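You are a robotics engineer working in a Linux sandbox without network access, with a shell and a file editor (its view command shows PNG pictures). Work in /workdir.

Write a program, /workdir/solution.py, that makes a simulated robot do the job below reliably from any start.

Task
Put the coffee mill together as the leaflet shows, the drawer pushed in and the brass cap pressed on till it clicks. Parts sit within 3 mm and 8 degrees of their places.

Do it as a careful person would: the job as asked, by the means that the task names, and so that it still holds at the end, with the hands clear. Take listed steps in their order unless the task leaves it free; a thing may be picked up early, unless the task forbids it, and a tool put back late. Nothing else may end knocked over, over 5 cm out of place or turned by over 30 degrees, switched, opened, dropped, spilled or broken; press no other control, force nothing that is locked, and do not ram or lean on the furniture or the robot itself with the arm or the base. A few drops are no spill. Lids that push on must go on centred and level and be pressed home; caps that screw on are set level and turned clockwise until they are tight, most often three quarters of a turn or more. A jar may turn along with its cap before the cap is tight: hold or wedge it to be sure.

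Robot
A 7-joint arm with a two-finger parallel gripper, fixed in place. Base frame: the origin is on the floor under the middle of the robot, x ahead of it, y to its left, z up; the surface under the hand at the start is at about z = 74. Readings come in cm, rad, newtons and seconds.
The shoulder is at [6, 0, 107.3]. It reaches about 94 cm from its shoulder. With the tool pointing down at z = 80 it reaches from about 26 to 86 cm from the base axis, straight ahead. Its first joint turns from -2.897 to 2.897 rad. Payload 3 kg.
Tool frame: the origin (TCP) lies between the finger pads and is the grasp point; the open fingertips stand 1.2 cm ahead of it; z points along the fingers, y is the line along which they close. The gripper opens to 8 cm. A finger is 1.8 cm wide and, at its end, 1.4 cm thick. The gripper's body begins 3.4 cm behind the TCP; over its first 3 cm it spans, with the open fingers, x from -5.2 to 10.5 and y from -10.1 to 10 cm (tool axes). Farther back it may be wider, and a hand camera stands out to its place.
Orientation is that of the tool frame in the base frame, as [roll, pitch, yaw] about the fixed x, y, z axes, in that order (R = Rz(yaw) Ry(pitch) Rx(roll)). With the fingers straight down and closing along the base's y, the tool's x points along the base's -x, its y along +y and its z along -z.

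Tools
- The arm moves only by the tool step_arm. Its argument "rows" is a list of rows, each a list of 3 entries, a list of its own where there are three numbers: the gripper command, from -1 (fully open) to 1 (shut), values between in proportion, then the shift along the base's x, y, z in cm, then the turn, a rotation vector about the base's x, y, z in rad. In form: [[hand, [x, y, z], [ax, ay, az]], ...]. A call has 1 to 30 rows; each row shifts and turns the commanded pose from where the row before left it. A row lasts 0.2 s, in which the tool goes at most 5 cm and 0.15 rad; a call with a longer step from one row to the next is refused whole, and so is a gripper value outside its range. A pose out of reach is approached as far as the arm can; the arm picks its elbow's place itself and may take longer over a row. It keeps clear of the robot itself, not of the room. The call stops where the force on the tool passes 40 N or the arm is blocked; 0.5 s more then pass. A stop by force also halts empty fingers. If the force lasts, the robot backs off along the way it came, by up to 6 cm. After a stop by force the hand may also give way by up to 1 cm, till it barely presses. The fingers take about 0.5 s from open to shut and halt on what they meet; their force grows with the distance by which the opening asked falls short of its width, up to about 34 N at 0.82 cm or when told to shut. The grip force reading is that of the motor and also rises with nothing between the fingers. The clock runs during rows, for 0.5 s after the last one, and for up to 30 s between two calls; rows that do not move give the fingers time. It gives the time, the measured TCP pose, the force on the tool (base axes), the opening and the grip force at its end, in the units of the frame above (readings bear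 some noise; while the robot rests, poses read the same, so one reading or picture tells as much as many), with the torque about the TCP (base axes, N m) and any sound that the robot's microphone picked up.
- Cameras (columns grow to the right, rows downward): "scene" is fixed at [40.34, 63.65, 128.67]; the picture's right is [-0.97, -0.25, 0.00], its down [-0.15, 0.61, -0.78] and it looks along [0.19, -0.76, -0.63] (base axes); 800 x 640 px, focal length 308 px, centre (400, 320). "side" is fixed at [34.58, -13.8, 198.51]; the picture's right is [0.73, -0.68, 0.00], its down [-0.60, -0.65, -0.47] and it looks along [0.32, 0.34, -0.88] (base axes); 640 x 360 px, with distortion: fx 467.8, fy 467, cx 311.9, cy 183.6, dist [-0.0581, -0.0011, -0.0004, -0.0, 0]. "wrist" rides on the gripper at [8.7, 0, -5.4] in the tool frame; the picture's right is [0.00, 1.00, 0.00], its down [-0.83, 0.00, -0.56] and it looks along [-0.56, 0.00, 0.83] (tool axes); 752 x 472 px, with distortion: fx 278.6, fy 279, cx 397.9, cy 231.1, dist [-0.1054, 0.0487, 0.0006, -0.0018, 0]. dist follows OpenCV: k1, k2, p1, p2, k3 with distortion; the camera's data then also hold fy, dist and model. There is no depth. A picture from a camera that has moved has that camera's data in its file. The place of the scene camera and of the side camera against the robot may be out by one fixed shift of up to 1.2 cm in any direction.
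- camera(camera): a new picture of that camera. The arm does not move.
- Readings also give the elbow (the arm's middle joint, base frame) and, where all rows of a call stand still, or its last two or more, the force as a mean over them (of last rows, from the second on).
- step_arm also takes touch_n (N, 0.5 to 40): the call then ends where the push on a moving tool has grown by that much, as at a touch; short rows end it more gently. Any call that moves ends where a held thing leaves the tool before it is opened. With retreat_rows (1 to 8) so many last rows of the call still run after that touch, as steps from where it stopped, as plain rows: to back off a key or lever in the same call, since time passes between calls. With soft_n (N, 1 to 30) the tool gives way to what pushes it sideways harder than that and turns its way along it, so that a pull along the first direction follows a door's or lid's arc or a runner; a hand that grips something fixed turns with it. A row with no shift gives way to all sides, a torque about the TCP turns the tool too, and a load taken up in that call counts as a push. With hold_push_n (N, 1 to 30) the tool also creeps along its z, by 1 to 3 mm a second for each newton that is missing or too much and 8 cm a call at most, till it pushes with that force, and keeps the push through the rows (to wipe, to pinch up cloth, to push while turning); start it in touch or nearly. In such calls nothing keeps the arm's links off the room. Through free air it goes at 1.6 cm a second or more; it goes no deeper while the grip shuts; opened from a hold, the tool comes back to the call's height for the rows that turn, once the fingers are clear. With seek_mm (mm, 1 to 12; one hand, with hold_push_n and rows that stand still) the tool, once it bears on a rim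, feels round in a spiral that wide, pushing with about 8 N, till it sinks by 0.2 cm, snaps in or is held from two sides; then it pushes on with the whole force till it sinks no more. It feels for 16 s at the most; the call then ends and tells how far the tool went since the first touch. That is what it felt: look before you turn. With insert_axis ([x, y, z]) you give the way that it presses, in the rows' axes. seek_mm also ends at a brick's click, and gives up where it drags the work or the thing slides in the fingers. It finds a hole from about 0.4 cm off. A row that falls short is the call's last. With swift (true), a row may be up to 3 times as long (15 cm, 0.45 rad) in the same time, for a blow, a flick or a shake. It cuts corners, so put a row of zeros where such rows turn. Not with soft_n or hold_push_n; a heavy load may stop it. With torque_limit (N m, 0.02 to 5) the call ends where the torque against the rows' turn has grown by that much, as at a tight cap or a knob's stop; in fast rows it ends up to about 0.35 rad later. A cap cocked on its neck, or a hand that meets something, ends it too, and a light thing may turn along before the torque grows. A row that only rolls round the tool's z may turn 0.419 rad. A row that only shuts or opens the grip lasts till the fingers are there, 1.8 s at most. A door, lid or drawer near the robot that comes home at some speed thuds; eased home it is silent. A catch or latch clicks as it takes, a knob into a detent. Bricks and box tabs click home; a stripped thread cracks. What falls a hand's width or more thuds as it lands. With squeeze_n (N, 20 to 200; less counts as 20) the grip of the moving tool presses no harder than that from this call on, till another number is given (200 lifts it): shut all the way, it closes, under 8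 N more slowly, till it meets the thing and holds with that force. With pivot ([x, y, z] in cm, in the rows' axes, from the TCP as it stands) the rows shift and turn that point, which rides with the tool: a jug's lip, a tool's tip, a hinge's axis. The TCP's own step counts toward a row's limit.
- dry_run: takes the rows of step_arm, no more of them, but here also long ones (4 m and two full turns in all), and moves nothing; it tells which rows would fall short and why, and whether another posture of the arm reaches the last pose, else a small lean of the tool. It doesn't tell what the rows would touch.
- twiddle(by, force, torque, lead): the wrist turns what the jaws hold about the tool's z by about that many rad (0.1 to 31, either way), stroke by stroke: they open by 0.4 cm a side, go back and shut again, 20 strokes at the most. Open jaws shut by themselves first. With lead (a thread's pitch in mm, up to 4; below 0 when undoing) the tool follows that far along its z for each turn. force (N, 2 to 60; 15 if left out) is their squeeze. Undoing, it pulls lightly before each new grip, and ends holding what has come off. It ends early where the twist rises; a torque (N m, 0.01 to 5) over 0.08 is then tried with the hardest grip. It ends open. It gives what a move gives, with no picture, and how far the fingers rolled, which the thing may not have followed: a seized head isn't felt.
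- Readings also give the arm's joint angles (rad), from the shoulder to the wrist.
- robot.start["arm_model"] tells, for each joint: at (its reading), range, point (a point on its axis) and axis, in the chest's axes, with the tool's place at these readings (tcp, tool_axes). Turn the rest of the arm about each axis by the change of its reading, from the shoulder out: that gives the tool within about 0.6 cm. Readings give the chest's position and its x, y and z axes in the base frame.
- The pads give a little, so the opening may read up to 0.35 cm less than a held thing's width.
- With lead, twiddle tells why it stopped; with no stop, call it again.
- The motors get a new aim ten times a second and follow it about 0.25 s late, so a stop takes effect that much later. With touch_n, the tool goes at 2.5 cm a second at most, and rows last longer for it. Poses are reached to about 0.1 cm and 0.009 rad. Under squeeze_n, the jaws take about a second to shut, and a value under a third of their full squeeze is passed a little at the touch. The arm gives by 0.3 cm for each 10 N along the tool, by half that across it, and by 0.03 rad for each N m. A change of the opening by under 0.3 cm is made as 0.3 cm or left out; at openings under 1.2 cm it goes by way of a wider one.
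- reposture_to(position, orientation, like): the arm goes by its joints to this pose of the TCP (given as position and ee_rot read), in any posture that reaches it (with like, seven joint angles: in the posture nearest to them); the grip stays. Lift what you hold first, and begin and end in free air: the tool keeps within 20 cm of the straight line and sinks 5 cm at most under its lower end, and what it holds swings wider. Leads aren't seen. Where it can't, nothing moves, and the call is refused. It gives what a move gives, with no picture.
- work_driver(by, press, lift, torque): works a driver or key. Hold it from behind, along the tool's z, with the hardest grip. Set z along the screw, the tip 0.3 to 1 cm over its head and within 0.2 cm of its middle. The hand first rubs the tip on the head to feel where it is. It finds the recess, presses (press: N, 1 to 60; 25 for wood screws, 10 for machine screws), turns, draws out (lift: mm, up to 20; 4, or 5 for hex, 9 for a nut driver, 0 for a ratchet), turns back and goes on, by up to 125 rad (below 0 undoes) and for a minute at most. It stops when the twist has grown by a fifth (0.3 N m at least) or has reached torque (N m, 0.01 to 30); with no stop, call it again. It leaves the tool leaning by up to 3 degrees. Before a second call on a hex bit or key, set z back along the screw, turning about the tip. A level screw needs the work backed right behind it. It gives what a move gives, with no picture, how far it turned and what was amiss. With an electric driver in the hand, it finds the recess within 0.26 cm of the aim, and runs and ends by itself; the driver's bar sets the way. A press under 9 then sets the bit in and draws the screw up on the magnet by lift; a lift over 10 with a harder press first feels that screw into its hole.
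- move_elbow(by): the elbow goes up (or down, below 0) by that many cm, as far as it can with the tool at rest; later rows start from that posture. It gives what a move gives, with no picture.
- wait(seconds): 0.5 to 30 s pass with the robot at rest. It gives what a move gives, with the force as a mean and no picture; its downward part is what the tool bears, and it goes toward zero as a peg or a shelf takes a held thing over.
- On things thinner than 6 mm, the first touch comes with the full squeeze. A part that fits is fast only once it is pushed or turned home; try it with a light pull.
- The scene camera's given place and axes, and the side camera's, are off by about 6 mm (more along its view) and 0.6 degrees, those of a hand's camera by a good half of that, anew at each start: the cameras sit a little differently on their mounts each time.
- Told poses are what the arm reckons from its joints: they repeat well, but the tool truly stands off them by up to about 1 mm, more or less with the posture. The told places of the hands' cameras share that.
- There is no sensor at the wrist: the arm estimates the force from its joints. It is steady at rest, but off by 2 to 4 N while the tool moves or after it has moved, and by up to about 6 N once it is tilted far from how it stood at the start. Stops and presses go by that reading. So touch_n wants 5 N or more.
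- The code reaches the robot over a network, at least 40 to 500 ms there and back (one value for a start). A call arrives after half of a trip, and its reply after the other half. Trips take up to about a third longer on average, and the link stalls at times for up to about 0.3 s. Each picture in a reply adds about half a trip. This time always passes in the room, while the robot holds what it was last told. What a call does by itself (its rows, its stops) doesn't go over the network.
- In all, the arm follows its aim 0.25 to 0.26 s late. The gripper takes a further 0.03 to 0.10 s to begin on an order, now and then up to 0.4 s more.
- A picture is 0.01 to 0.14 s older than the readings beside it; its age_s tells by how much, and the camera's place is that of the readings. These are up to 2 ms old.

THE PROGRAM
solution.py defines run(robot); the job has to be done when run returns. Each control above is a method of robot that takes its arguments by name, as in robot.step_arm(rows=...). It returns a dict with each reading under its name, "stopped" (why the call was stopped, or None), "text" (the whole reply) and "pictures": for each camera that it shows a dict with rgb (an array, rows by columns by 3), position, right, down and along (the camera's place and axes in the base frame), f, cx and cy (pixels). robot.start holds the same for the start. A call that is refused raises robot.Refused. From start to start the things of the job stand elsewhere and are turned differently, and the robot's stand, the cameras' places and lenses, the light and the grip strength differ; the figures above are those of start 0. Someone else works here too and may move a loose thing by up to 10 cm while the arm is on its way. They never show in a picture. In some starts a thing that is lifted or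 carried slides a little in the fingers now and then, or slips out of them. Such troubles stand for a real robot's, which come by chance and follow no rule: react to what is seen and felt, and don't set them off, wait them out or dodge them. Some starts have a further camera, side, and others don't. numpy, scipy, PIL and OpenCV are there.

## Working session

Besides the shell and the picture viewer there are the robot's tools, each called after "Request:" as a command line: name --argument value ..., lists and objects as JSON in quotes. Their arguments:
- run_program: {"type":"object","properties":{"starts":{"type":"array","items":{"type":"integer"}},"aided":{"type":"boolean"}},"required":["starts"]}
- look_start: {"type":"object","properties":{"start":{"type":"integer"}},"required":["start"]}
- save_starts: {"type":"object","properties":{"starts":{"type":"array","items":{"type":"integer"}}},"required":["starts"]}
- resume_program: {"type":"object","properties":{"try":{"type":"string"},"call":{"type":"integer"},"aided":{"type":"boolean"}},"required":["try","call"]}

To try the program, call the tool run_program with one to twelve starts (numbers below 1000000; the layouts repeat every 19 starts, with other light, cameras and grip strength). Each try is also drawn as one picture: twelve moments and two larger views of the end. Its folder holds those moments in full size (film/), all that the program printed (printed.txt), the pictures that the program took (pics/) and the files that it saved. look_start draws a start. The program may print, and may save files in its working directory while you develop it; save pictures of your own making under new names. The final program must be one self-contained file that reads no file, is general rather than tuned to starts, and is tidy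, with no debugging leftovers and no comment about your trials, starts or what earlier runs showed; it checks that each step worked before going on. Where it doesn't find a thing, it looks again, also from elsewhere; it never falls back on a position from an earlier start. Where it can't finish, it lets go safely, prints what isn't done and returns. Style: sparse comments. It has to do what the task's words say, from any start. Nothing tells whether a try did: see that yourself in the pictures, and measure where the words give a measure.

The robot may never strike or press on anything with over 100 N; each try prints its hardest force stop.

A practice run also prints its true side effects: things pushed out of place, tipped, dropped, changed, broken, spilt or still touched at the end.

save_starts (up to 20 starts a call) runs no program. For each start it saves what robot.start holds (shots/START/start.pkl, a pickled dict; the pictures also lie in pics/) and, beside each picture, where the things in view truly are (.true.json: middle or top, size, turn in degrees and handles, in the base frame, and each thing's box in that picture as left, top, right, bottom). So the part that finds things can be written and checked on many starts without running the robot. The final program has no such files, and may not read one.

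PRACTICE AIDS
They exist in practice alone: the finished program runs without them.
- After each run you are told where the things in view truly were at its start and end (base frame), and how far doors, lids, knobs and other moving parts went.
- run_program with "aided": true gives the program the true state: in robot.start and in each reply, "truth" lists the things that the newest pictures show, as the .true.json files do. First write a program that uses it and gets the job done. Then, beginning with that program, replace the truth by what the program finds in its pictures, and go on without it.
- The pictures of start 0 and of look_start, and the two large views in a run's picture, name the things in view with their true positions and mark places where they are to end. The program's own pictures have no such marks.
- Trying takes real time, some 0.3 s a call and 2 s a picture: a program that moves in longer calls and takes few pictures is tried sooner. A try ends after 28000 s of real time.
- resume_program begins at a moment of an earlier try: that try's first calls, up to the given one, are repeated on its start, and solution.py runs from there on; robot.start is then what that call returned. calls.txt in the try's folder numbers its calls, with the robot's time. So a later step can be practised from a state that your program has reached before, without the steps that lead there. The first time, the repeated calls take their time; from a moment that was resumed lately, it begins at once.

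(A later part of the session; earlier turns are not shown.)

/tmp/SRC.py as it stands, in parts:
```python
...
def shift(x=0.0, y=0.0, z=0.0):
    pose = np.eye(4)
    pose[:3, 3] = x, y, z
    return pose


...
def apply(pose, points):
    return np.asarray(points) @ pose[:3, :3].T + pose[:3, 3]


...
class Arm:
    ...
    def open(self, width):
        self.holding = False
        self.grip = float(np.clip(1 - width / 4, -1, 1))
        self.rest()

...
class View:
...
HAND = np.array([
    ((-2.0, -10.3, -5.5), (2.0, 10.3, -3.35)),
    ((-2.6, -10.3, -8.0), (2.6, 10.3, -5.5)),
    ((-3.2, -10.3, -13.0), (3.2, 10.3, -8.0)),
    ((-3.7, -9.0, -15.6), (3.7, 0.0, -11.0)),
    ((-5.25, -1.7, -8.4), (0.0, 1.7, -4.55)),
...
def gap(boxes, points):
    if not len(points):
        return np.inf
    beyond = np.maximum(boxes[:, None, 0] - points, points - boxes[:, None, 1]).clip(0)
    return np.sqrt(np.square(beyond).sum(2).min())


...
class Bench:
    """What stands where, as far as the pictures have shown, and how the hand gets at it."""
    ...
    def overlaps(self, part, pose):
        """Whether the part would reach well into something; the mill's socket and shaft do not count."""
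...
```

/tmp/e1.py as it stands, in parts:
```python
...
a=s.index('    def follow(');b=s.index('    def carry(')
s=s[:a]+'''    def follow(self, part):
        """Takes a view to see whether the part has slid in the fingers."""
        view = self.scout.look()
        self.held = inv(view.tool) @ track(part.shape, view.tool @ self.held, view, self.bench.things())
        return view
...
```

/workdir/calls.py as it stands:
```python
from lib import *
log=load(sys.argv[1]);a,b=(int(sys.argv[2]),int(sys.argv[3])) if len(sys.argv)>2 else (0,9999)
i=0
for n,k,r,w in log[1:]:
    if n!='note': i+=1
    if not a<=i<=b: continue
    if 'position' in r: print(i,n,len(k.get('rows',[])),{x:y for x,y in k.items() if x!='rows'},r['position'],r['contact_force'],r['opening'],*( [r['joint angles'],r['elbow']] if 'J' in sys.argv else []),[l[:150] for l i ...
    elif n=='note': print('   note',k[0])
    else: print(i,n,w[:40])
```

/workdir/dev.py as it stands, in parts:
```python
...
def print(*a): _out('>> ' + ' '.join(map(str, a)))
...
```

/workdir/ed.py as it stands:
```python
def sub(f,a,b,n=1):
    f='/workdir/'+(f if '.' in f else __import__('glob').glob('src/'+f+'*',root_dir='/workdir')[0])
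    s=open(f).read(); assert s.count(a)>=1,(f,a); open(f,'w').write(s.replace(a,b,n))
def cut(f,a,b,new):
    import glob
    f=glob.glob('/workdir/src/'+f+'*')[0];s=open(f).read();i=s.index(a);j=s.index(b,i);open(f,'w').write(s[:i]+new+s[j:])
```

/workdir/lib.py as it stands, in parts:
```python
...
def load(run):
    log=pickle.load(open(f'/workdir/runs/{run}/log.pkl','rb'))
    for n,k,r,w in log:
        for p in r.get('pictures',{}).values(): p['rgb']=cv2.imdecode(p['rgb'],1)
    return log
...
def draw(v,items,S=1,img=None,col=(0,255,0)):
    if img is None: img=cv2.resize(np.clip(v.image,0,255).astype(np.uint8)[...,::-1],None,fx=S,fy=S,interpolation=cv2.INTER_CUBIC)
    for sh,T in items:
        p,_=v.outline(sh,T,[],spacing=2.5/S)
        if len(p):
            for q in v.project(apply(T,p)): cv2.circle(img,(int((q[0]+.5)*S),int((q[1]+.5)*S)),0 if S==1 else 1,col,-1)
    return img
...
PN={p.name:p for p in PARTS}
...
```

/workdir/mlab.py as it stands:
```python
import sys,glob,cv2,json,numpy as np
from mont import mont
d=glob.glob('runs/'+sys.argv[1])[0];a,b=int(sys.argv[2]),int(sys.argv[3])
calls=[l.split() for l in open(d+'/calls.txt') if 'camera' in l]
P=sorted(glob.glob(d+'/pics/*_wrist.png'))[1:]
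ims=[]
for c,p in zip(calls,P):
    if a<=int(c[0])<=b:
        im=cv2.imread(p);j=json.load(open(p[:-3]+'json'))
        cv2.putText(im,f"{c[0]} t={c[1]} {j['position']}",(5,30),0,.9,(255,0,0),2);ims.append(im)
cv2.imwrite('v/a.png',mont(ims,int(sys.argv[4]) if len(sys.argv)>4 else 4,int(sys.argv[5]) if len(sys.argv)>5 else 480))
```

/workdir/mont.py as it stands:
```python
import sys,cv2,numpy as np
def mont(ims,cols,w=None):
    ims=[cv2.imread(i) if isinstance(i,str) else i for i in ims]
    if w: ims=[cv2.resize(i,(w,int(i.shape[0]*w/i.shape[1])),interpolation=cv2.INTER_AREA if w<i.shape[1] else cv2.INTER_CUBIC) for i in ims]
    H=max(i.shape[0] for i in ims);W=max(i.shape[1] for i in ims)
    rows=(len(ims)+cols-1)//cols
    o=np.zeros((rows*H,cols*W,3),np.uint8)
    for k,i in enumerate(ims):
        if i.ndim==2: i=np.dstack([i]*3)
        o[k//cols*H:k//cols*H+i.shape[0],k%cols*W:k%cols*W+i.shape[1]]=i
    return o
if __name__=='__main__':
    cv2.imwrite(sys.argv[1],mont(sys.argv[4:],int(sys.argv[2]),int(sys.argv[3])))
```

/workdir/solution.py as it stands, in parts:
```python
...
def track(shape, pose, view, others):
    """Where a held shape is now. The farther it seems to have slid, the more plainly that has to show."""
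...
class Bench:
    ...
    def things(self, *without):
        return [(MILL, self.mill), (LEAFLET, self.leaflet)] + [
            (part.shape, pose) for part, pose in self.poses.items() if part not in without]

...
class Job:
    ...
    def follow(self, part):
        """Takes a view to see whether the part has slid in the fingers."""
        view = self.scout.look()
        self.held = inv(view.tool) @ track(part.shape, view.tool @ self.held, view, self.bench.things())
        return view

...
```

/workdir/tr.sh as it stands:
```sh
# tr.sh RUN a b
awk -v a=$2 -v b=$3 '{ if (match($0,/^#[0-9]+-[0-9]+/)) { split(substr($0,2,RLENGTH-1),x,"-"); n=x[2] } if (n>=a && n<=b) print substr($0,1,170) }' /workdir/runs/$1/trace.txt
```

```bash
cd /workdir && cat > tfol10.py <<'E'
from lib import *
ims=[]
for f in sys.argv[1:]:
    name,st,e,held,tr,where=pickle.load(open(f'v/f9/{f}.pkl','rb'));sh=PN[name].shape
    p=dict(e[0]);p['rgb']=cv2.imdecode(p['rgb'],1);v=View(p,st['mount'],e[1],e[2])
    im=draw(v,[(sh,v.tool@held)]);im=draw(v,[(sh,v.tool@st['held'])],img=im,col=(0,0,255));ims.append(im)
    b=Bench.__new__(Bench);b.mill=st['mill'];b.leaflet=shift(500,0,0);b.poses={PN[a]:T for a,T in st['poses'].items()}
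    for H in (held,st['held']):
        print(f,b.overlaps(PN[name],v.tool@H),gap(HAND,apply(H,sh.cloud)),apply(v.tool@H,sh.points)[:,2].min(),apply(v.tool@H,sh.middle))
    print(tr[0]['centre'],tr[0]['foot_top_z'])
cv2.imwrite('v/a.png',mont(ims,2))
E
python tfol10.py 040_start1018_0119 040_start1018_0333 040_start1015_0430 040_start1013_0826; sh tr.sh 040_start1018 320 372 | grep -v "on_table\|on_mill\|fallen" | cut -c1-220; python calls.py 040_start1018 326 338 | cut -c1-160
```

```text
040_start1018_0119 False 2.7649042717606807 75.1310172978291 [49.858 30.933 77.216]
040_start1018_0119 True 0.0 76.14093807606845 [47.811 30.925 79.459]
[49.7, 31.0, 77.2] [75.2, 79.3]
040_start1018_0333 False 3.2494965149287687 75.55704385605148 [47.687 46.015 81.065]
040_start1018_0333 False 2.784614468959794 74.97296213653536 [48.408 44.702 80.496]
[47.7, 45.8, 80.9] [75.3, 86.6]
040_start1015_0430 False 0.7602437481488828 83.90468294953939 [46.237 47.836 86.221]
040_start1015_0430 False 1.6542533515920548 82.84812015491514 [46.009 47.98  85.758]
[46.5, 47.7, 85.5] [83.1, 87.8]
040_start1013_0826 False 3.3049111283977908 75.4360815188408 [ 38.519 -27.012  76.947]
040_start1013_0826 False 3.561401052993939 75.07210937165578 [ 38.504 -27.039  76.773]
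[38.5, -27.0, 77.0] [75.4, 78.6]
#321-321 locate(burr shaft (V)) -> (0.59 [66.84 42.55 75.24|180.0 85.3 -95.9])
#323-323 locate(burr shaft (V V) 0.10) -> (0.61 [66.87 42.56 75.25|180.0 85.3 -95.4])
#318-327 pick(burr shaft [-0.87 -0.00 6.33|-180.0 -76.3 -0.0] w0.79 o6.4 r3.5) -> True held [-5.97 -0.02 2.31|-179.0 -76.5 -0.9]
#332-333 follow(burr shaft) -> V held [-5.21 0.01 5.94|-179.9 -52.8 -0.1] moved 3.85
#327-337 put_down(burr shaft [47.64 45.98 74.02|0.0 0.0 -60.0]) -> None
#337-337 next_move(burr shaft) -> (burr shaft [0.00 -0.00 7.87|-180.0 0.0 -180.0] w0.80 o2.4 r0.0 [56.63 30.98 80.12|0.0 0.0 45.0] True)
#341-341 locate(burr shaft (V)) -> (0.09 [47.95 46.54 74.02|0.0 0.0 -60.0])
#341-361 find(burr shaft (47.64 45.98 79.52)) -> True at -9.8,16.5,5.5/0
#337-361 pick(burr shaft [0.00 -0.00 7.87|-180.0 0.0 -180.0] w0.80 o2.4 r0.0) -> False held [-5.21 0.01 5.94|-179.9 -52.8 -0.1]
#361-361 next_move(burr shaft) -> (burr shaft [0.00 0.00 7.87|180.0 0.0 180.0] w0.80 o2.4 r0.0 [56.63 30.98 80.12|0.0 0.0 45.0] True)
#364-364 locate(burr shaft (V)) -> (0.79 [46.90 47.55 73.99|0.0 0.0 6.5])
#366-366 locate(burr shaft (V V) 0.10) -> (0.76 [46.90 47.53 73.99|0.0 0.0 6.5])
#361-370 pick(burr shaft [0.00 0.00 7.87|180.0 0.0 180.0] w0.80 o2.4 r0.0) -> True held [0.01 -0.00 7.85|180.0 -0.0 179.8]
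326 step_arm 1 {'touch_n': 15} [67.43, 48.83, 75.61] [-0.1, 1.1, 0.9] 6.38 [] move<settle<pick<g<handle<install<assemb
327 step_arm 13 {} [67.4, 48.82, 75.59] [-0.4, 1.1, 0.2] 0.78 ['mean force: [-0.36, 1.16, 0.61]'] shut<pick<g<handle<install<assemble<g
   note pick
328 step_arm 3 {'touch_n': 15} [67.42, 48.81, 77.16] [0.3, 1.3, -2.1] 0.78 [] move<carry<_carry<put_down<g<handle<inst
329 step_arm 10 {} [60.92, 48.12, 82.12] [0.4, 1.7, -0.4] 0.78 [] move<travel<go<carry<_carry<put_down<g<h
330 step_arm 9 {} [53.67, 47.48, 83.19] [1.2, 1.7, -1.2] 0.78 [] move<travel<go<carry<_carry<put_down<g<h
331 step_arm 9 {} [47.17, 46.71, 83.8] [1.1, 0.9, -2.5] 0.78 [] move<travel<go<carry<_carry<put_down<g<h
332 step_arm 4 {'touch_n': 10} [47.2, 46.75, 81.9] [0.5, 1.8, -1.0] 0.78 [] move<go<carry<_carry<put_down<g<handle<i
333 camera picture<look<follow<g<put_down<g<handle<
   note follow
334 step_arm 14 {'touch_n': 10} [46.96, 47.33, 83.01] [0.5, 0.5, -1.8] 0.78 [] move<put_down<g<handle<install<assemble<
335 step_arm 21 {'touch_n': 6.0} [47.0, 47.29, 80.94] [0.4, 0.5, 0.7] 0.78 ["stopped in row 21: the force on the tool changed by as much as was asked; the comma
336 step_arm 2 {} [47.0, 47.29, 80.94] [0.7, 0.6, 0.5] 2.18 ['mean force: [0.65, 0.53, 0.56]'] rest<open<release<put_down<g<handle<inst
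337 step_arm 4 {} [47.02, 47.26, 84.86] [0.7, 0.8, -0.9] 2.18 [] move<release<put_down<g<handle<install<a
   note put_down
338 step_arm 9 {} [47.22, 46.75, 89.07] [-0.9, 1.9, -0.3] 2.18 [] move<travel<go<pick<g<handle<install<ass
```

View /workdir/v/a.png

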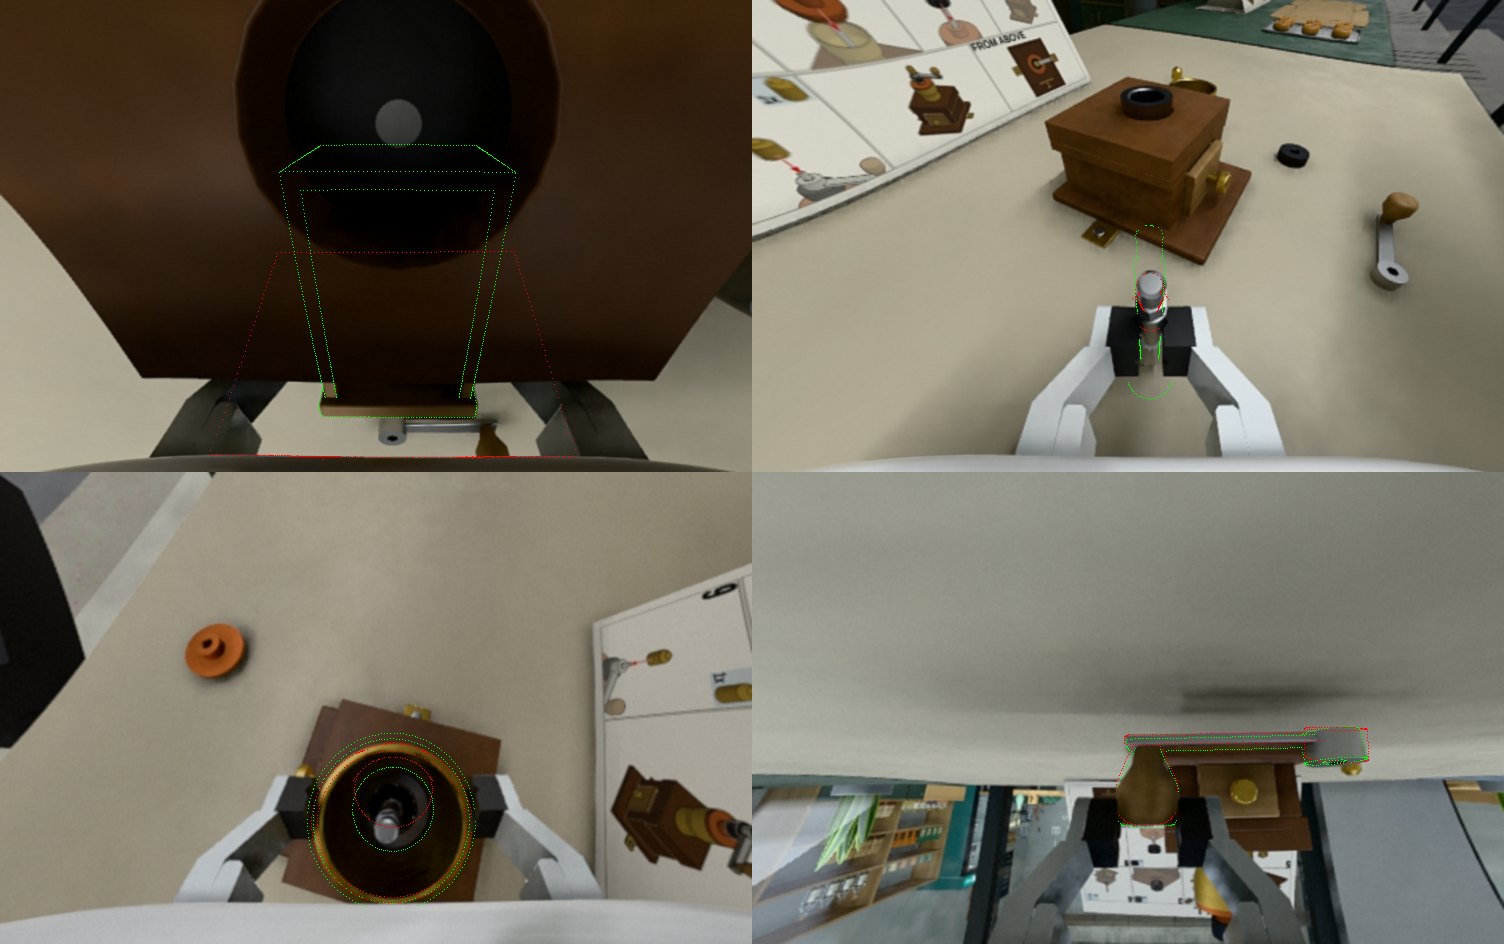

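```bash
cd /workdir && python - <<'E'
from ed import sub
sub('6','''        self.held = inv(view.tool) @ track(part.shape, view.tool @ self.held, view, self.bench.things())
''','''        pose = track(part.shape, view.tool @ self.held, view, self.bench.things())
        if not self.bench.overlaps(part, pose):
            self.held = inv(view.tool) @ pose
''')
E
python tfol10.py $(ls v/f9 | sed 's/.pkl//') | grep start | awk 'NR%2==0{print $1,$2}'
cat src/*.py > solution.py && python -c "import solution" && awk 'length>120' solution.py; python -m pyflakes solution.py 2>&1 | head; grep -n "truth\|open(\"\|pickle\|imwrite" solution.py; head -30 solution.py; md5sum solution.py
```

```text
032_start1010_0298 False
032_start1011_0273 False
032_start1011_0435 False
032_start1012_0205 False
032_start1013_0039 False
032_start1013_0168 False
040_start1011_0088 False
040_start1011_0107 False
040_start1011_0158 False
040_start1011_0163 False
040_start1011_0651 False
040_start1013_0826 False
040_start1015_0430 False
040_start1016_0279 False
040_start1018_0119 True
040_start1018_0333 False
python3.13: No module named pyflakes
"""Assembles the coffee mill: drawer, ring burr, shaft, hopper, cover, collar, crank, cap.

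Things are found by fitting their shapes to the wrist camera's pictures. Lengths are in cm,
poses are 4x4 matrices. The mill's frame lies on the table under its socket, x toward its back.
"""
import itertools
from contextlib import suppress
from dataclasses import dataclass

import cv2
import numpy as np
from numpy.linalg import inv, norm
from scipy.ndimage import maximum_filter
from scipy.spatial import ConvexHull, KDTree
from scipy.spatial.transform import Rotation

TABLE = 74.0
FINGERTIP = 1.23
UP = np.array([0.0, 0.0, 1.0])
QUARTER = np.pi / 2


# Geometry

def shift(x=0.0, y=0.0, z=0.0):
    pose = np.eye(4)
    pose[:3, 3] = x, y, z
    return pose


685b46d4173cc7f3e24e2afb7acf99c8  solution.py
```

Request:
run_program --starts '[2010,2011,2012,2013,2014,2015,2016,2017,2018,2026]'

```text
start 2010: the program ran to its end; ended at 699 s after 343 calls; force stops 0; side effects: none; picture: runs/041_start2010/film.png
truly, at the start (base frame, cm): mill drawer middle [52.8, 53.3, 76.0], turned 102.0 degrees; ring burr middle [72.9, 42.3, 75.3], turned 80.0 degrees; burr shaft middle [42.2, 42.2, 79.5], turned -57.0 degrees; brass hopper middle [83.6, 8.4, 76.3], turned -57.0 degrees; copper cover middle [53.3, 15.9, 75.0], turned 53.0 degrees; black collar middle [83.3, 22.1, 74.6], turned 23.0 degrees; crank middle [69.2, 30.0, 75.5], turned -60.0 degrees; brass cap middle [74.5, 21.2, 74.9], turned 8.0 degrees
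truly, at the end (base frame, cm): mill drawer middle [55.5, 35.7, 77.0], turned -45.0 degrees; ring burr middle [56.9, 37.2, 81.4], turned 76.0 degrees; burr shaft middle [57.0, 37.2, 85.6], turned -46.0 degrees; brass hopper middle [56.9, 37.2, 83.9], turned -64.0 degrees; copper cover middle [57.0, 37.2, 86.6], turned 52.0 degrees; black collar middle [57.0, 37.2, 88.3], turned 23.0 degrees; crank middle [59.5, 34.6, 90.2], turned -46.0 degrees; brass cap middle [57.0, 37.2, 91.0], turned 8.0 degrees; leaflet middle [84.8, 54.3, 87.3], turned -52.0 degrees
The drawer is in place.
The ring burr is in place.
The burr shaft is in place.
The hopper is in place.
The cover is in place.
The collar is in place.
The crank is in place.
The cap is in place.
The coffee mill is put together.

start 2011: the program ran to its end; ended at 621 s after 361 calls; force stops 0; side effects: none; picture: runs/041_start2011/film.png
truly, at the start (base frame, cm): mill drawer middle [45.8, 62.6, 76.0], turned 134.0 degrees; ring burr middle [40.4, 44.0, 75.3], turned 7.0 degrees; burr shaft middle [51.1, 49.1, 79.5], turned -68.0 degrees; brass hopper middle [71.0, 28.7, 76.3], turned -41.0 degrees; copper cover middle [78.9, 15.3, 75.0], turned -70.0 degrees; black collar middle [47.3, 24.5, 74.6], turned -60.0 degrees; crank middle [65.4, 18.5, 75.5], turned 74.0 degrees; brass cap middle [43.8, 29.8, 74.9], turned -99.0 degrees
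truly, at the end (base frame, cm): mill drawer middle [55.6, 35.7, 77.0], turned -45.0 degrees; ring burr middle [57.0, 37.1, 81.4], turned 12.0 degrees; burr shaft middle [57.0, 37.1, 85.6], turned -106.0 degrees; brass hopper middle [57.0, 37.1, 83.9], turned -42.0 degrees; copper cover middle [57.0, 37.1, 86.6], turned -52.0 degrees; black collar middle [57.0, 37.1, 88.3], turned -69.0 degrees; crank middle [59.5, 34.5, 90.2], turned -45.0 degrees; brass cap middle [57.0, 37.1, 91.0], turned -96.0 degrees; leaflet middle [83.1, 45.5, 87.3], turned -55.0 degrees
The drawer is in place.
The ring burr is in place.
The burr shaft is in place.
The hopper is in place.
The cover is in place.
The collar is in place.
The crank is in place.
The cap is in place.
The coffee mill is put together.

start 2012: the program ran to its end; ended at 741 s after 349 calls; force stops 1, the hardest at 40 N; side effects: none; picture: runs/041_start2012/film.png
truly, at the start (base frame, cm): mill drawer middle [45.4, 19.8, 76.0], turned -156.0 degrees; ring burr middle [44.0, -4.4, 75.3], turned 66.0 degrees; burr shaft middle [65.4, 7.7, 79.5], turned -89.0 degrees; brass hopper middle [71.4, -29.9, 76.3], turned -42.0 degrees; copper cover middle [50.7, 3.0, 75.0], turned 93.0 degrees; black collar middle [38.5, -16.1, 74.6], turned -141.0 degrees; crank middle [58.1, -22.5, 75.5], turned 134.0 degrees; brass cap middle [77.1, -12.6, 74.9], turned -128.0 degrees
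truly, at the end (base frame, cm): mill drawer middle [59.5, -9.0, 77.0], turned -90.0 degrees; ring burr middle [61.5, -9.0, 81.4], turned 71.0 degrees; brass hopper middle [61.5, -9.0, 83.9], turned -33.0 degrees; copper cover middle [61.5, -9.0, 86.6], turned 82.0 degrees; black collar middle [61.5, -9.0, 88.3], turned -142.0 degrees; crank middle [61.5, -12.7, 90.2], turned -89.0 degrees; brass cap middle [61.5, -9.1, 91.0], turned 174.0 degrees; leaflet middle [93.2, -0.5, 87.3], turned -97.0 degrees
The drawer is in place.
The ring burr is in place.
The burr shaft is in place.
The hopper is in place.
The cover is in place.
The collar is in place.
The crank is in place.
The cap is in place.
The coffee mill is put together.

start 2013: the program ran to its end; ended at 605 s after 333 calls; force stops 0; side effects: none; picture: runs/041_start2013/film.png
truly, at the start (base frame, cm): mill drawer middle [9.2, 76.6, 76.0], turned -80.0 degrees; ring burr middle [-11.0, 75.6, 75.3], turned -1.0 degrees; burr shaft middle [3.8, 67.1, 79.5], turned -17.0 degrees; brass hopper middle [47.3, 59.0, 76.3], turned -109.0 degrees; copper cover middle [7.2, 52.8, 75.0], turned 142.0 degrees; black collar middle [26.6, 48.8, 74.6], turned -109.0 degrees; crank middle [23.2, 78.0, 75.5], turned -4.0 degrees; brass cap middle [9.9, 44.5, 74.9], turned -61.0 degrees
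truly, at the end (base frame, cm): mill drawer middle [19.0, 59.5, 77.0], turned 0.0 degrees; ring burr middle [18.9, 61.5, 81.4], turned 0.0 degrees; burr shaft middle [19.0, 61.5, 85.6], turned 0.0 degrees; brass hopper middle [19.0, 61.6, 83.9], turned -109.0 degrees; copper cover middle [19.0, 61.6, 86.6], turned 143.0 degrees; black collar middle [19.0, 61.6, 88.3], turned -115.0 degrees; crank middle [22.7, 61.6, 90.2], turned 1.0 degrees; brass cap middle [19.1, 61.6, 91.0], turned -56.0 degrees; leaflet middle [25.8, 95.2, 87.3], turned -9.0 degrees
The drawer is in place.
The ring burr is in place.
The burr shaft is in place.
The hopper is in place.
The cover is in place.
The collar is in place.
The crank is in place.
The cap is in place.
The coffee mill is put together.

start 2014: the program ran to its end; ended at 1008 s after 386 calls; force stops 1, the hardest at 46 N; side effects: none; picture: runs/041_start2014/film.png
truly, at the start (base frame, cm): mill drawer middle [40.7, 29.1, 76.0], turned 161.0 degrees; ring burr middle [66.8, 40.9, 75.3], turned 75.0 degrees; burr shaft middle [62.8, 45.8, 79.5], turned -38.0 degrees; brass hopper middle [85.6, 27.4, 76.3], turned -67.0 degrees; copper cover middle [61.4, 13.3, 75.0], turned 5.0 degrees; black collar middle [75.8, 19.6, 74.6], turned 61.0 degrees; crank middle [85.8, 1.8, 75.5], turned -67.0 degrees; brass cap middle [52.2, 19.9, 74.9], turned -28.0 degrees
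truly, at the end (base frame, cm): mill drawer middle [59.1, 32.1, 77.0], turned -45.0 degrees; ring burr middle [60.4, 33.5, 81.4], turned 82.0 degrees; burr shaft middle [62.8, 45.8, 79.5], turned -37.0 degrees; brass hopper middle [85.6, 27.4, 76.3], turned -67.0 degrees; copper cover middle [61.4, 13.3, 75.0], turned 5.0 degrees; black collar middle [75.8, 19.6, 74.6], turned 61.0 degrees; crank middle [85.8, 1.8, 75.5], turned -67.0 degrees; brass cap middle [49.8, 14.5, 74.9], turned -23.0 degrees; leaflet middle [75.8, 57.6, 87.3], turned -34.0 degrees
The drawer slipped out of the fingers.
The drawer is in place.
The ring burr is in place.
Looking again, because the hand cannot get at the burr shaft.
Stopped, because the hand cannot get at the burr shaft. Not fitted: burr shaft, hopper, cover, collar, crank, cap.

start 2015: the program ran to its end; ended at 628 s after 371 calls; force stops 0; side effects: none; picture: runs/041_start2015/film.png
truly, at the start (base frame, cm): mill drawer middle [39.1, 64.2, 76.0], turned -125.0 degrees; ring burr middle [30.6, 60.3, 75.3], turned 2.0 degrees; burr shaft middle [33.8, 54.9, 79.5], turned -62.0 degrees; brass hopper middle [34.5, 32.9, 76.3], turned 174.0 degrees; copper cover middle [51.7, 24.7, 75.0], turned -66.0 degrees; black collar middle [58.9, 51.3, 74.6], turned 50.0 degrees; crank middle [69.6, 23.1, 75.5], turned 175.0 degrees; brass cap middle [59.2, 44.0, 74.9], turned -69.0 degrees
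truly, at the end (base frame, cm): mill drawer middle [44.9, 46.3, 77.0], turned -45.0 degrees; ring burr middle [46.3, 47.8, 81.4], turned 2.0 degrees; burr shaft middle [46.4, 47.7, 85.6], turned -103.0 degrees; brass hopper middle [46.4, 47.8, 83.9], turned 176.0 degrees; copper cover middle [46.4, 47.8, 86.6], turned -68.0 degrees; black collar middle [46.5, 47.7, 88.3], turned 48.0 degrees; crank middle [49.1, 45.3, 90.2], turned -43.0 degrees; brass cap middle [46.5, 47.7, 91.0], turned -57.0 degrees; leaflet middle [66.1, 74.9, 87.3], turned -51.0 degrees
The drawer is in place.
The ring burr is in place.
The burr shaft is in place.
The hopper is in place.
The cover is in place.
The collar is in place.
The crank is in place.
The cap is in place.
The coffee mill is put together.

start 2016: the program ran to its end; ended at 639 s after 336 calls; force stops 0; side effects: none; picture: runs/041_start2016/film.png
truly, at the start (base frame, cm): mill drawer middle [64.5, 21.8, 76.0], turned 126.0 degrees; ring burr middle [57.5, -25.4, 75.3], turned -179.0 degrees; burr shaft middle [68.4, 7.5, 79.5], turned -124.0 degrees; brass hopper middle [56.9, 6.6, 76.3], turned 95.0 degrees; copper cover middle [50.1, -35.3, 75.0], turned -75.0 degrees; black collar middle [74.6, -17.9, 74.6], turned -47.0 degrees; crank middle [64.9, -28.8, 75.5], turned 108.0 degrees; brass cap middle [46.6, -8.1, 74.9], turned -79.0 degrees
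truly, at the end (base frame, cm): mill drawer middle [59.5, -9.1, 77.0], turned -90.0 degrees; ring burr middle [61.5, -9.0, 81.4], turned 178.0 degrees; burr shaft middle [61.5, -9.0, 85.6], turned -149.0 degrees; brass hopper middle [61.4, -9.0, 83.9], turned 90.0 degrees; copper cover middle [61.5, -9.0, 86.6], turned -73.0 degrees; black collar middle [61.5, -9.0, 88.3], turned -40.0 degrees; crank middle [61.5, -12.6, 90.2], turned -89.0 degrees; brass cap middle [61.5, -9.0, 91.0], turned -79.0 degrees; leaflet middle [94.3, -18.1, 87.3], turned -91.0 degrees
The drawer is in place.
The ring burr is in place.
The burr shaft is in place.
The hopper is in place.
The cover is in place.
The collar is in place.
The crank is in place.
The cap is in place.
The coffee mill is put together.

start 2017: the program ran to its end; ended at 545 s after 305 calls; force stops 0; side effects: none; picture: runs/041_start2017/film.png
truly, at the start (base frame, cm): mill drawer middle [54.9, 4.9, 76.0], turned -6.0 degrees; ring burr middle [45.4, -27.2, 75.3], turned 9.0 degrees; burr shaft middle [57.4, -11.0, 79.5], turned -65.0 degrees; brass hopper middle [38.5, -39.2, 76.3], turned 179.0 degrees; copper cover middle [71.7, -28.6, 75.0], turned -59.0 degrees; black collar middle [65.7, -39.6, 74.6], turned 2.0 degrees; crank middle [54.8, -58.5, 75.5], turned 47.0 degrees; brass cap middle [45.0, -40.0, 74.9], turned 100.0 degrees
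truly, at the end (base frame, cm): mill drawer middle [59.5, -24.0, 77.0], turned -90.0 degrees; ring burr middle [61.5, -24.0, 81.4], turned 5.0 degrees; burr shaft middle [61.6, -24.1, 85.6], turned -89.0 degrees; brass hopper middle [61.6, -24.0, 83.9], turned 174.0 degrees; copper cover middle [61.6, -24.1, 86.6], turned -52.0 degrees; black collar middle [61.6, -24.1, 88.3], turned 1.0 degrees; crank middle [61.6, -27.7, 90.2], turned -89.0 degrees; brass cap middle [61.6, -24.2, 91.1], turned 104.0 degrees; leaflet middle [88.0, -21.7, 87.3], turned -90.0 degrees
The drawer is in place.
The ring burr is in place.
The burr shaft is in place.
The hopper is in place.
The cover is in place.
The collar is in place.
The crank is in place.
The cap is in place.
The coffee mill is put together.

start 2018: the program ran to its end; ended at 723 s after 376 calls; force stops 0; side effects: none; picture: runs/041_start2018/film.png
truly, at the start (base frame, cm): mill drawer middle [53.5, 1.3, 76.0], turned -173.0 degrees; ring burr middle [68.6, -6.9, 75.3], turned -126.0 degrees; burr shaft middle [78.3, -4.3, 79.5], turned -103.0 degrees; brass hopper middle [77.4, -52.9, 76.3], turned 104.0 degrees; copper cover middle [52.7, -22.3, 75.0], turned 150.0 degrees; black collar middle [81.7, -13.7, 74.6], turned 10.0 degrees; crank middle [81.2, -21.6, 75.5], turned -79.0 degrees; brass cap middle [64.6, -28.5, 74.9], turned -38.0 degrees
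truly, at the end (base frame, cm): mill drawer middle [69.5, -19.0, 77.0], turned -90.0 degrees; ring burr middle [71.5, -19.0, 81.4], turned -130.0 degrees; burr shaft middle [71.5, -19.0, 85.6], turned -151.0 degrees; brass hopper middle [71.5, -19.0, 83.9], turned 92.0 degrees; copper cover middle [71.6, -19.0, 86.6], turned 144.0 degrees; black collar middle [71.6, -19.0, 88.3], turned 9.0 degrees; crank middle [71.5, -22.7, 90.2], turned -91.0 degrees; brass cap middle [71.6, -19.1, 91.0], turned -46.0 degrees; leaflet middle [95.2, -13.4, 87.3], turned -91.0 degrees
The drawer is in place.
The ring burr is in place.
The burr shaft is in place.
The hopper is in place.
The cover is in place.
The collar is in place.
The crank is in place.
The cap is in place.
The coffee mill is put together.

start 2026: the program ran to its end; ended at 568 s after 310 calls; force stops 0; side effects: none; picture: runs/041_start2026/film.png
truly, at the start (base frame, cm): mill drawer middle [57.1, 46.1, 76.0], turned -87.0 degrees; ring burr middle [33.9, 26.1, 75.3], turned -114.0 degrees; burr shaft middle [70.7, 13.6, 79.5], turned -73.0 degrees; brass hopper middle [48.8, -17.2, 76.3], turned -38.0 degrees; copper cover middle [62.6, -4.4, 75.0], turned 21.0 degrees; black collar middle [52.8, 25.8, 74.6], turned -125.0 degrees; crank middle [68.1, 5.7, 75.5], turned 42.0 degrees; brass cap middle [55.9, -5.7, 74.9], turned -23.0 degrees
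truly, at the end (base frame, cm): mill drawer middle [54.5, 11.0, 77.0], turned -90.0 degrees; ring burr middle [56.5, 11.0, 81.4], turned -117.0 degrees; burr shaft middle [56.5, 10.9, 85.6], turned -91.0 degrees; brass hopper middle [56.6, 11.0, 83.9], turned -37.0 degrees; copper cover middle [56.5, 10.9, 86.6], turned 17.0 degrees; black collar middle [56.5, 10.9, 88.3], turned -117.0 degrees; crank middle [56.4, 7.3, 90.2], turned -91.0 degrees; brass cap middle [56.5, 10.8, 91.0], turned -52.0 degrees; leaflet middle [85.5, 14.2, 87.3], turned -90.0 degrees
The drawer is in place.
The ring burr is in place.
The burr shaft is in place.
The hopper is in place.
The cover is in place.
The collar is in place.
The crank is in place.
The cap is in place.
The coffee mill is put together.
```

```bash
cd /workdir && cp -r src src_041 && cp solution.py solution_041.py && cat tcal.py tplan.py | head -70; python mlab.py 041_start2014 1 130 5 380; sed -n 20,260p runs/041_start2014/calls.txt | awk '{printf "%s:%s:%s ", $1,$2,substr($4,1,1)}'
```

```text
from lib import *
import time
MOUNTING=(0.4,)*3+(0.01,)*3
import lib; lib.MOUNTING=MOUNTING
rng=np.random.default_rng(int(sys.argv[1]))
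for pat in sys.argv[2:]:
  for d in sorted(glob.glob(f'runs/{pat}*/log.pkl')):
    log=pickle.load(open(d,'rb'));st=next(k[2] for n,k,r,w in log if n=='note');log=[e for e in log if 'survey' in e[3] or 'find_mill' in e[3] or e[0]=='start']
    P=[r['pictures']['wrist'] for n,k,r,w in log if 'wrist' in r.get('pictures',{})]
    for p in P: p['rgb']=cv2.imdecode(p['rgb'],1)
    r=log[0][2];T=shift(*r['position']);T[:3,:3]=Rotation.from_euler('xyz',r['ee_rot']).as_matrix()
    out=[];ref=None
    for trial in range(3):
        V=[View(p,np.eye(4),camera_pose(p)@inv(camera_pose(P[0]))@T,8.0) for p in P[-9:]]
        E=np.eye(4) if ref is None else ref[1]@twist(np.r_[unit(rng.normal(size=3))*1.4,unit(rng.normal(size=3))*.02])
        for v in V: v.told=v.pose=v.told@E
        sc=Scout.__new__(Scout);sc.to_tool=inv(camera_pose(P[0])@E)@T;sc.mount=np.eye(4)
        s0,M=recognise_mill(V[0]);M=shift(z=TABLE-M[2,3])@M;t=time.time()
        s,M=sc.calibrate(M,V)
        if ref is None: ref=M,sc.mount;out.append('%.2f %.2f mount %s %.1f° old %.2f %.0fs'%(s0,s,sc.mount[:3,3].round(2),np.degrees(norm(rotvec(sc.mount))),norm((M-st['mill'])[:3,3]),time.time()-t))
        else: out.append('%.2f %.2f e %.2f %.2f'%(s0,s,norm((M-ref[0])[:3,3]),norm((E@sc.mount-ref[1])[:3,3])))
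    print(d.split('/')[1],' | '.join(out),flush=True)
from t6 import *
import time
def bench_lay(s):
    M,L,P=pickle.load(open(f'v/lay{s}.pkl','rb'));r=R();r.start,d=shot(s);arm=Arm(r)
    for n in SH:
        if n not in P: P[n]=truepose(d[n])
    b=Bench(arm,M,L,apply(M,grid(np.arange(-39,30,3.),np.arange(-54,54,3.)).reshape(-1,3)))
    b.poses={next(p for p in PARTS if p.shape is SH[n]):T for n,T in P.items()}
    return b
def play(b):
    out=[]
    for part in PARTS[len(b.fitted):]:
        for _ in range(8):
            t=time.time()
            try: p,g,T,fits=b.next_move(part)
            except Failed as e: return out+['FAILED '+str(e)]
            lean=lambda X:int(round(np.degrees(np.arcsin(X[2,0]))))
            txt='%s:%d>%d'%(p.name.split()[-1 if p is not ring else 0],lean(g.at(b.poses[p])),lean(T@g.tool))+(' r%.1f'%g.risk if g.risk else '')+(' tilt%d'%np.degrees(tilt(T)) if tilt(T)>.05 else '')+(' %ds'%(time.time()-t) if time.time()-t>3 else '')
            out.append(txt if fits else '('+txt+')')
            if fits: b.poses[p]=b.mill@p.seat;b.fitted.append(p);break
            b.poses[p]=T if tilt(T)<.05 else shift(*apply(T,p.shape.middle)[:2],TABLE)@turn(z=heading(T[:,0]))@lying(p,0 if tilt(T)<p.steady+.02 else np.radians({shaft:94.7,hopper:82,crank:76,cover:180}.get(p,90) if tilt(T)<2 else 180)*(1 if p.round or T[2,1]>0 else -1))
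        else: return out+['LOOP']
    return out
if __name__=='__main__':
  for s in range(19):
    print(s,' '.join(play(bench_lay(s))),flush=True)
20:33.4:s 21:35.6:s 22:35.9:c 23:62.3:s 24:64.8:s 25:66.0:s 26:66.3:c 27:70.1:s 28:71.3:s 29:71.6:c 30:75.3:s 31:76.5:s 32:76.8:c 33:90.6:s 34:91.8:s 35:92.1:c 36:95.0:s 37:97.4:s 38:98.6:s 39:98.9:c 40:101.8:s 41:104.2:s 42:105.4:s 43:105.7:c 44:118.6:s 45:121.2:s 46:122.4:s 47:122.7:c 48:126.1:s 49:127.3:s 50:127.5:c 51:130.3:s 52:132.5:s 53:133.7:s 54:134.0:c 55:136.7:s 56:138.9:s 57:140.1:s 58:140.4:c 59:143.7:s 60:144.9:s 61:145.2:c 62:148.2:s 63:150.8:s 64:152.0:s 65:152.3:c 66:156.3:s 67:159.7:s 68:160.9:s 69:161.2:c 70:184.6:s 71:185.7:s 72:186.0:c 73:189.0:s 74:191.4:s 75:192.6:s 76:192.9:c 77:195.8:s 78:198.2:s 79:199.4:s 80:199.7:c 81:226.8:s 82:229.6:s 83:232.4:s 84:233.8:s 85:234.1:c 86:237.3:s 87:240.1:s 88:242.7:s 89:244.3:s 90:244.6:c 91:248.3:s 92:249.5:s 93:249.8:c 94:253.5:s 95:254.7:s 96:255.0:c 97:268.3:s 98:269.5:s 99:269.8:c 100:272.7:s 101:275.1:s 102:276.3:s 103:276.6:c 104:279.6:s 105:282.0:s 106:283.2:s 107:283.5:c 108:300.1:s 109:302.6:s 110:304.2:s 111:304.5:c 112:307.5:s 113:308.7:s 114:310.7:s 115:314.1:s 116:315.5:s 117:315.8:c 118:319.3:s 119:320.5:s 120:320.8:c 121:324.5:s 122:325.7:s 123:326.0:c 124:338.7:s 125:340.3:m 126:341.5:s 127:341.8:c 128:344.8:s 129:347.1:s 130:348.3:s 131:348.8:c 132:351.7:s 133:354.1:s 134:355.3:s 135:355.6:c 136:380.7:s 137:383.0:s 138:384.2:s 139:384.5:c 140:386.4:s 141:387.6:s 142:388.7:s 143:389.9:s 144:391.9:s 145:395.0:s 146:396.2:s 147:396.5:c 148:400.0:s 149:401.2:s 150:401.5:c 151:405.0:s 152:406.2:s 153:406.5:c 154:419.3:s 155:420.5:s 156:420.8:c 157:423.7:s 158:426.3:s 159:427.5:s 160:427.8:c 161:430.7:s 162:433.1:s 163:434.3:s 164:434.6:c 165:458.5:s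 166:460.7:s 167:461.9:s 168:462.2:c 169:465.2:s 170:466.4:s 171:468.4:s 172:471.7:s 173:472.9:s 174:473.2:c 175:476.9:s 176:478.1:s 177:478.4:c 178:482.1:s 179:483.3:s 180:483.6:c 181:496.4:s 182:497.6:s 183:497.9:c 184:500.8:s 185:503.2:s 186:504.4:s 187:504.7:c 188:507.6:s 189:510.0:s 190:511.2:s 191:511.5:c 192:536.0:s 193:538.6:s 194:540.0:s 195:540.4:c 196:544.9:s 197:545.2:c 198:546.4:s 199:547.4:s 200:548.4:s 201:550.8:s 202:552.2:s 203:555.7:s 204:557.5:s 205:557.8:c 206:559.8:s 207:563.3:s 208:564.7:s 209:566.3:s 210:570.3:s 211:572.7:s 212:574.1:s 213:574.4:c 214:578.9:s 215:579.2:c 216:580.5:s 217:582.9:s 218:584.3:s 219:586.2:s 220:587.6:s 221:587.9:c 222:589.6:s 223:593.2:s 224:594.6:s 225:596.2:s 226:602.0:s 227:603.4:s 228:603.7:c 229:608.2:s 230:608.5:c 231:609.8:s 232:610.8:s 233:611.8:s 234:614.5:s 235:615.9:s 236:618.5:s 237:619.7:s 238:623.2:s 239:626.4:s 240:628.0:s 241:628.3:c 242:631.8:s 243:633.0:s 244:633.3:c 245:637.0:s 246:638.2:s 247:638.5:c 248:670.8:s 249:672.0:s 250:672.3:c 251:675.2:s 252:677.6:s 253:678.8:s 254:679.1:c 255:682.0:s 256:684.4:s 257:685.6:s 258:685.9:c 259:718.2:s 260:721.0:s 
```

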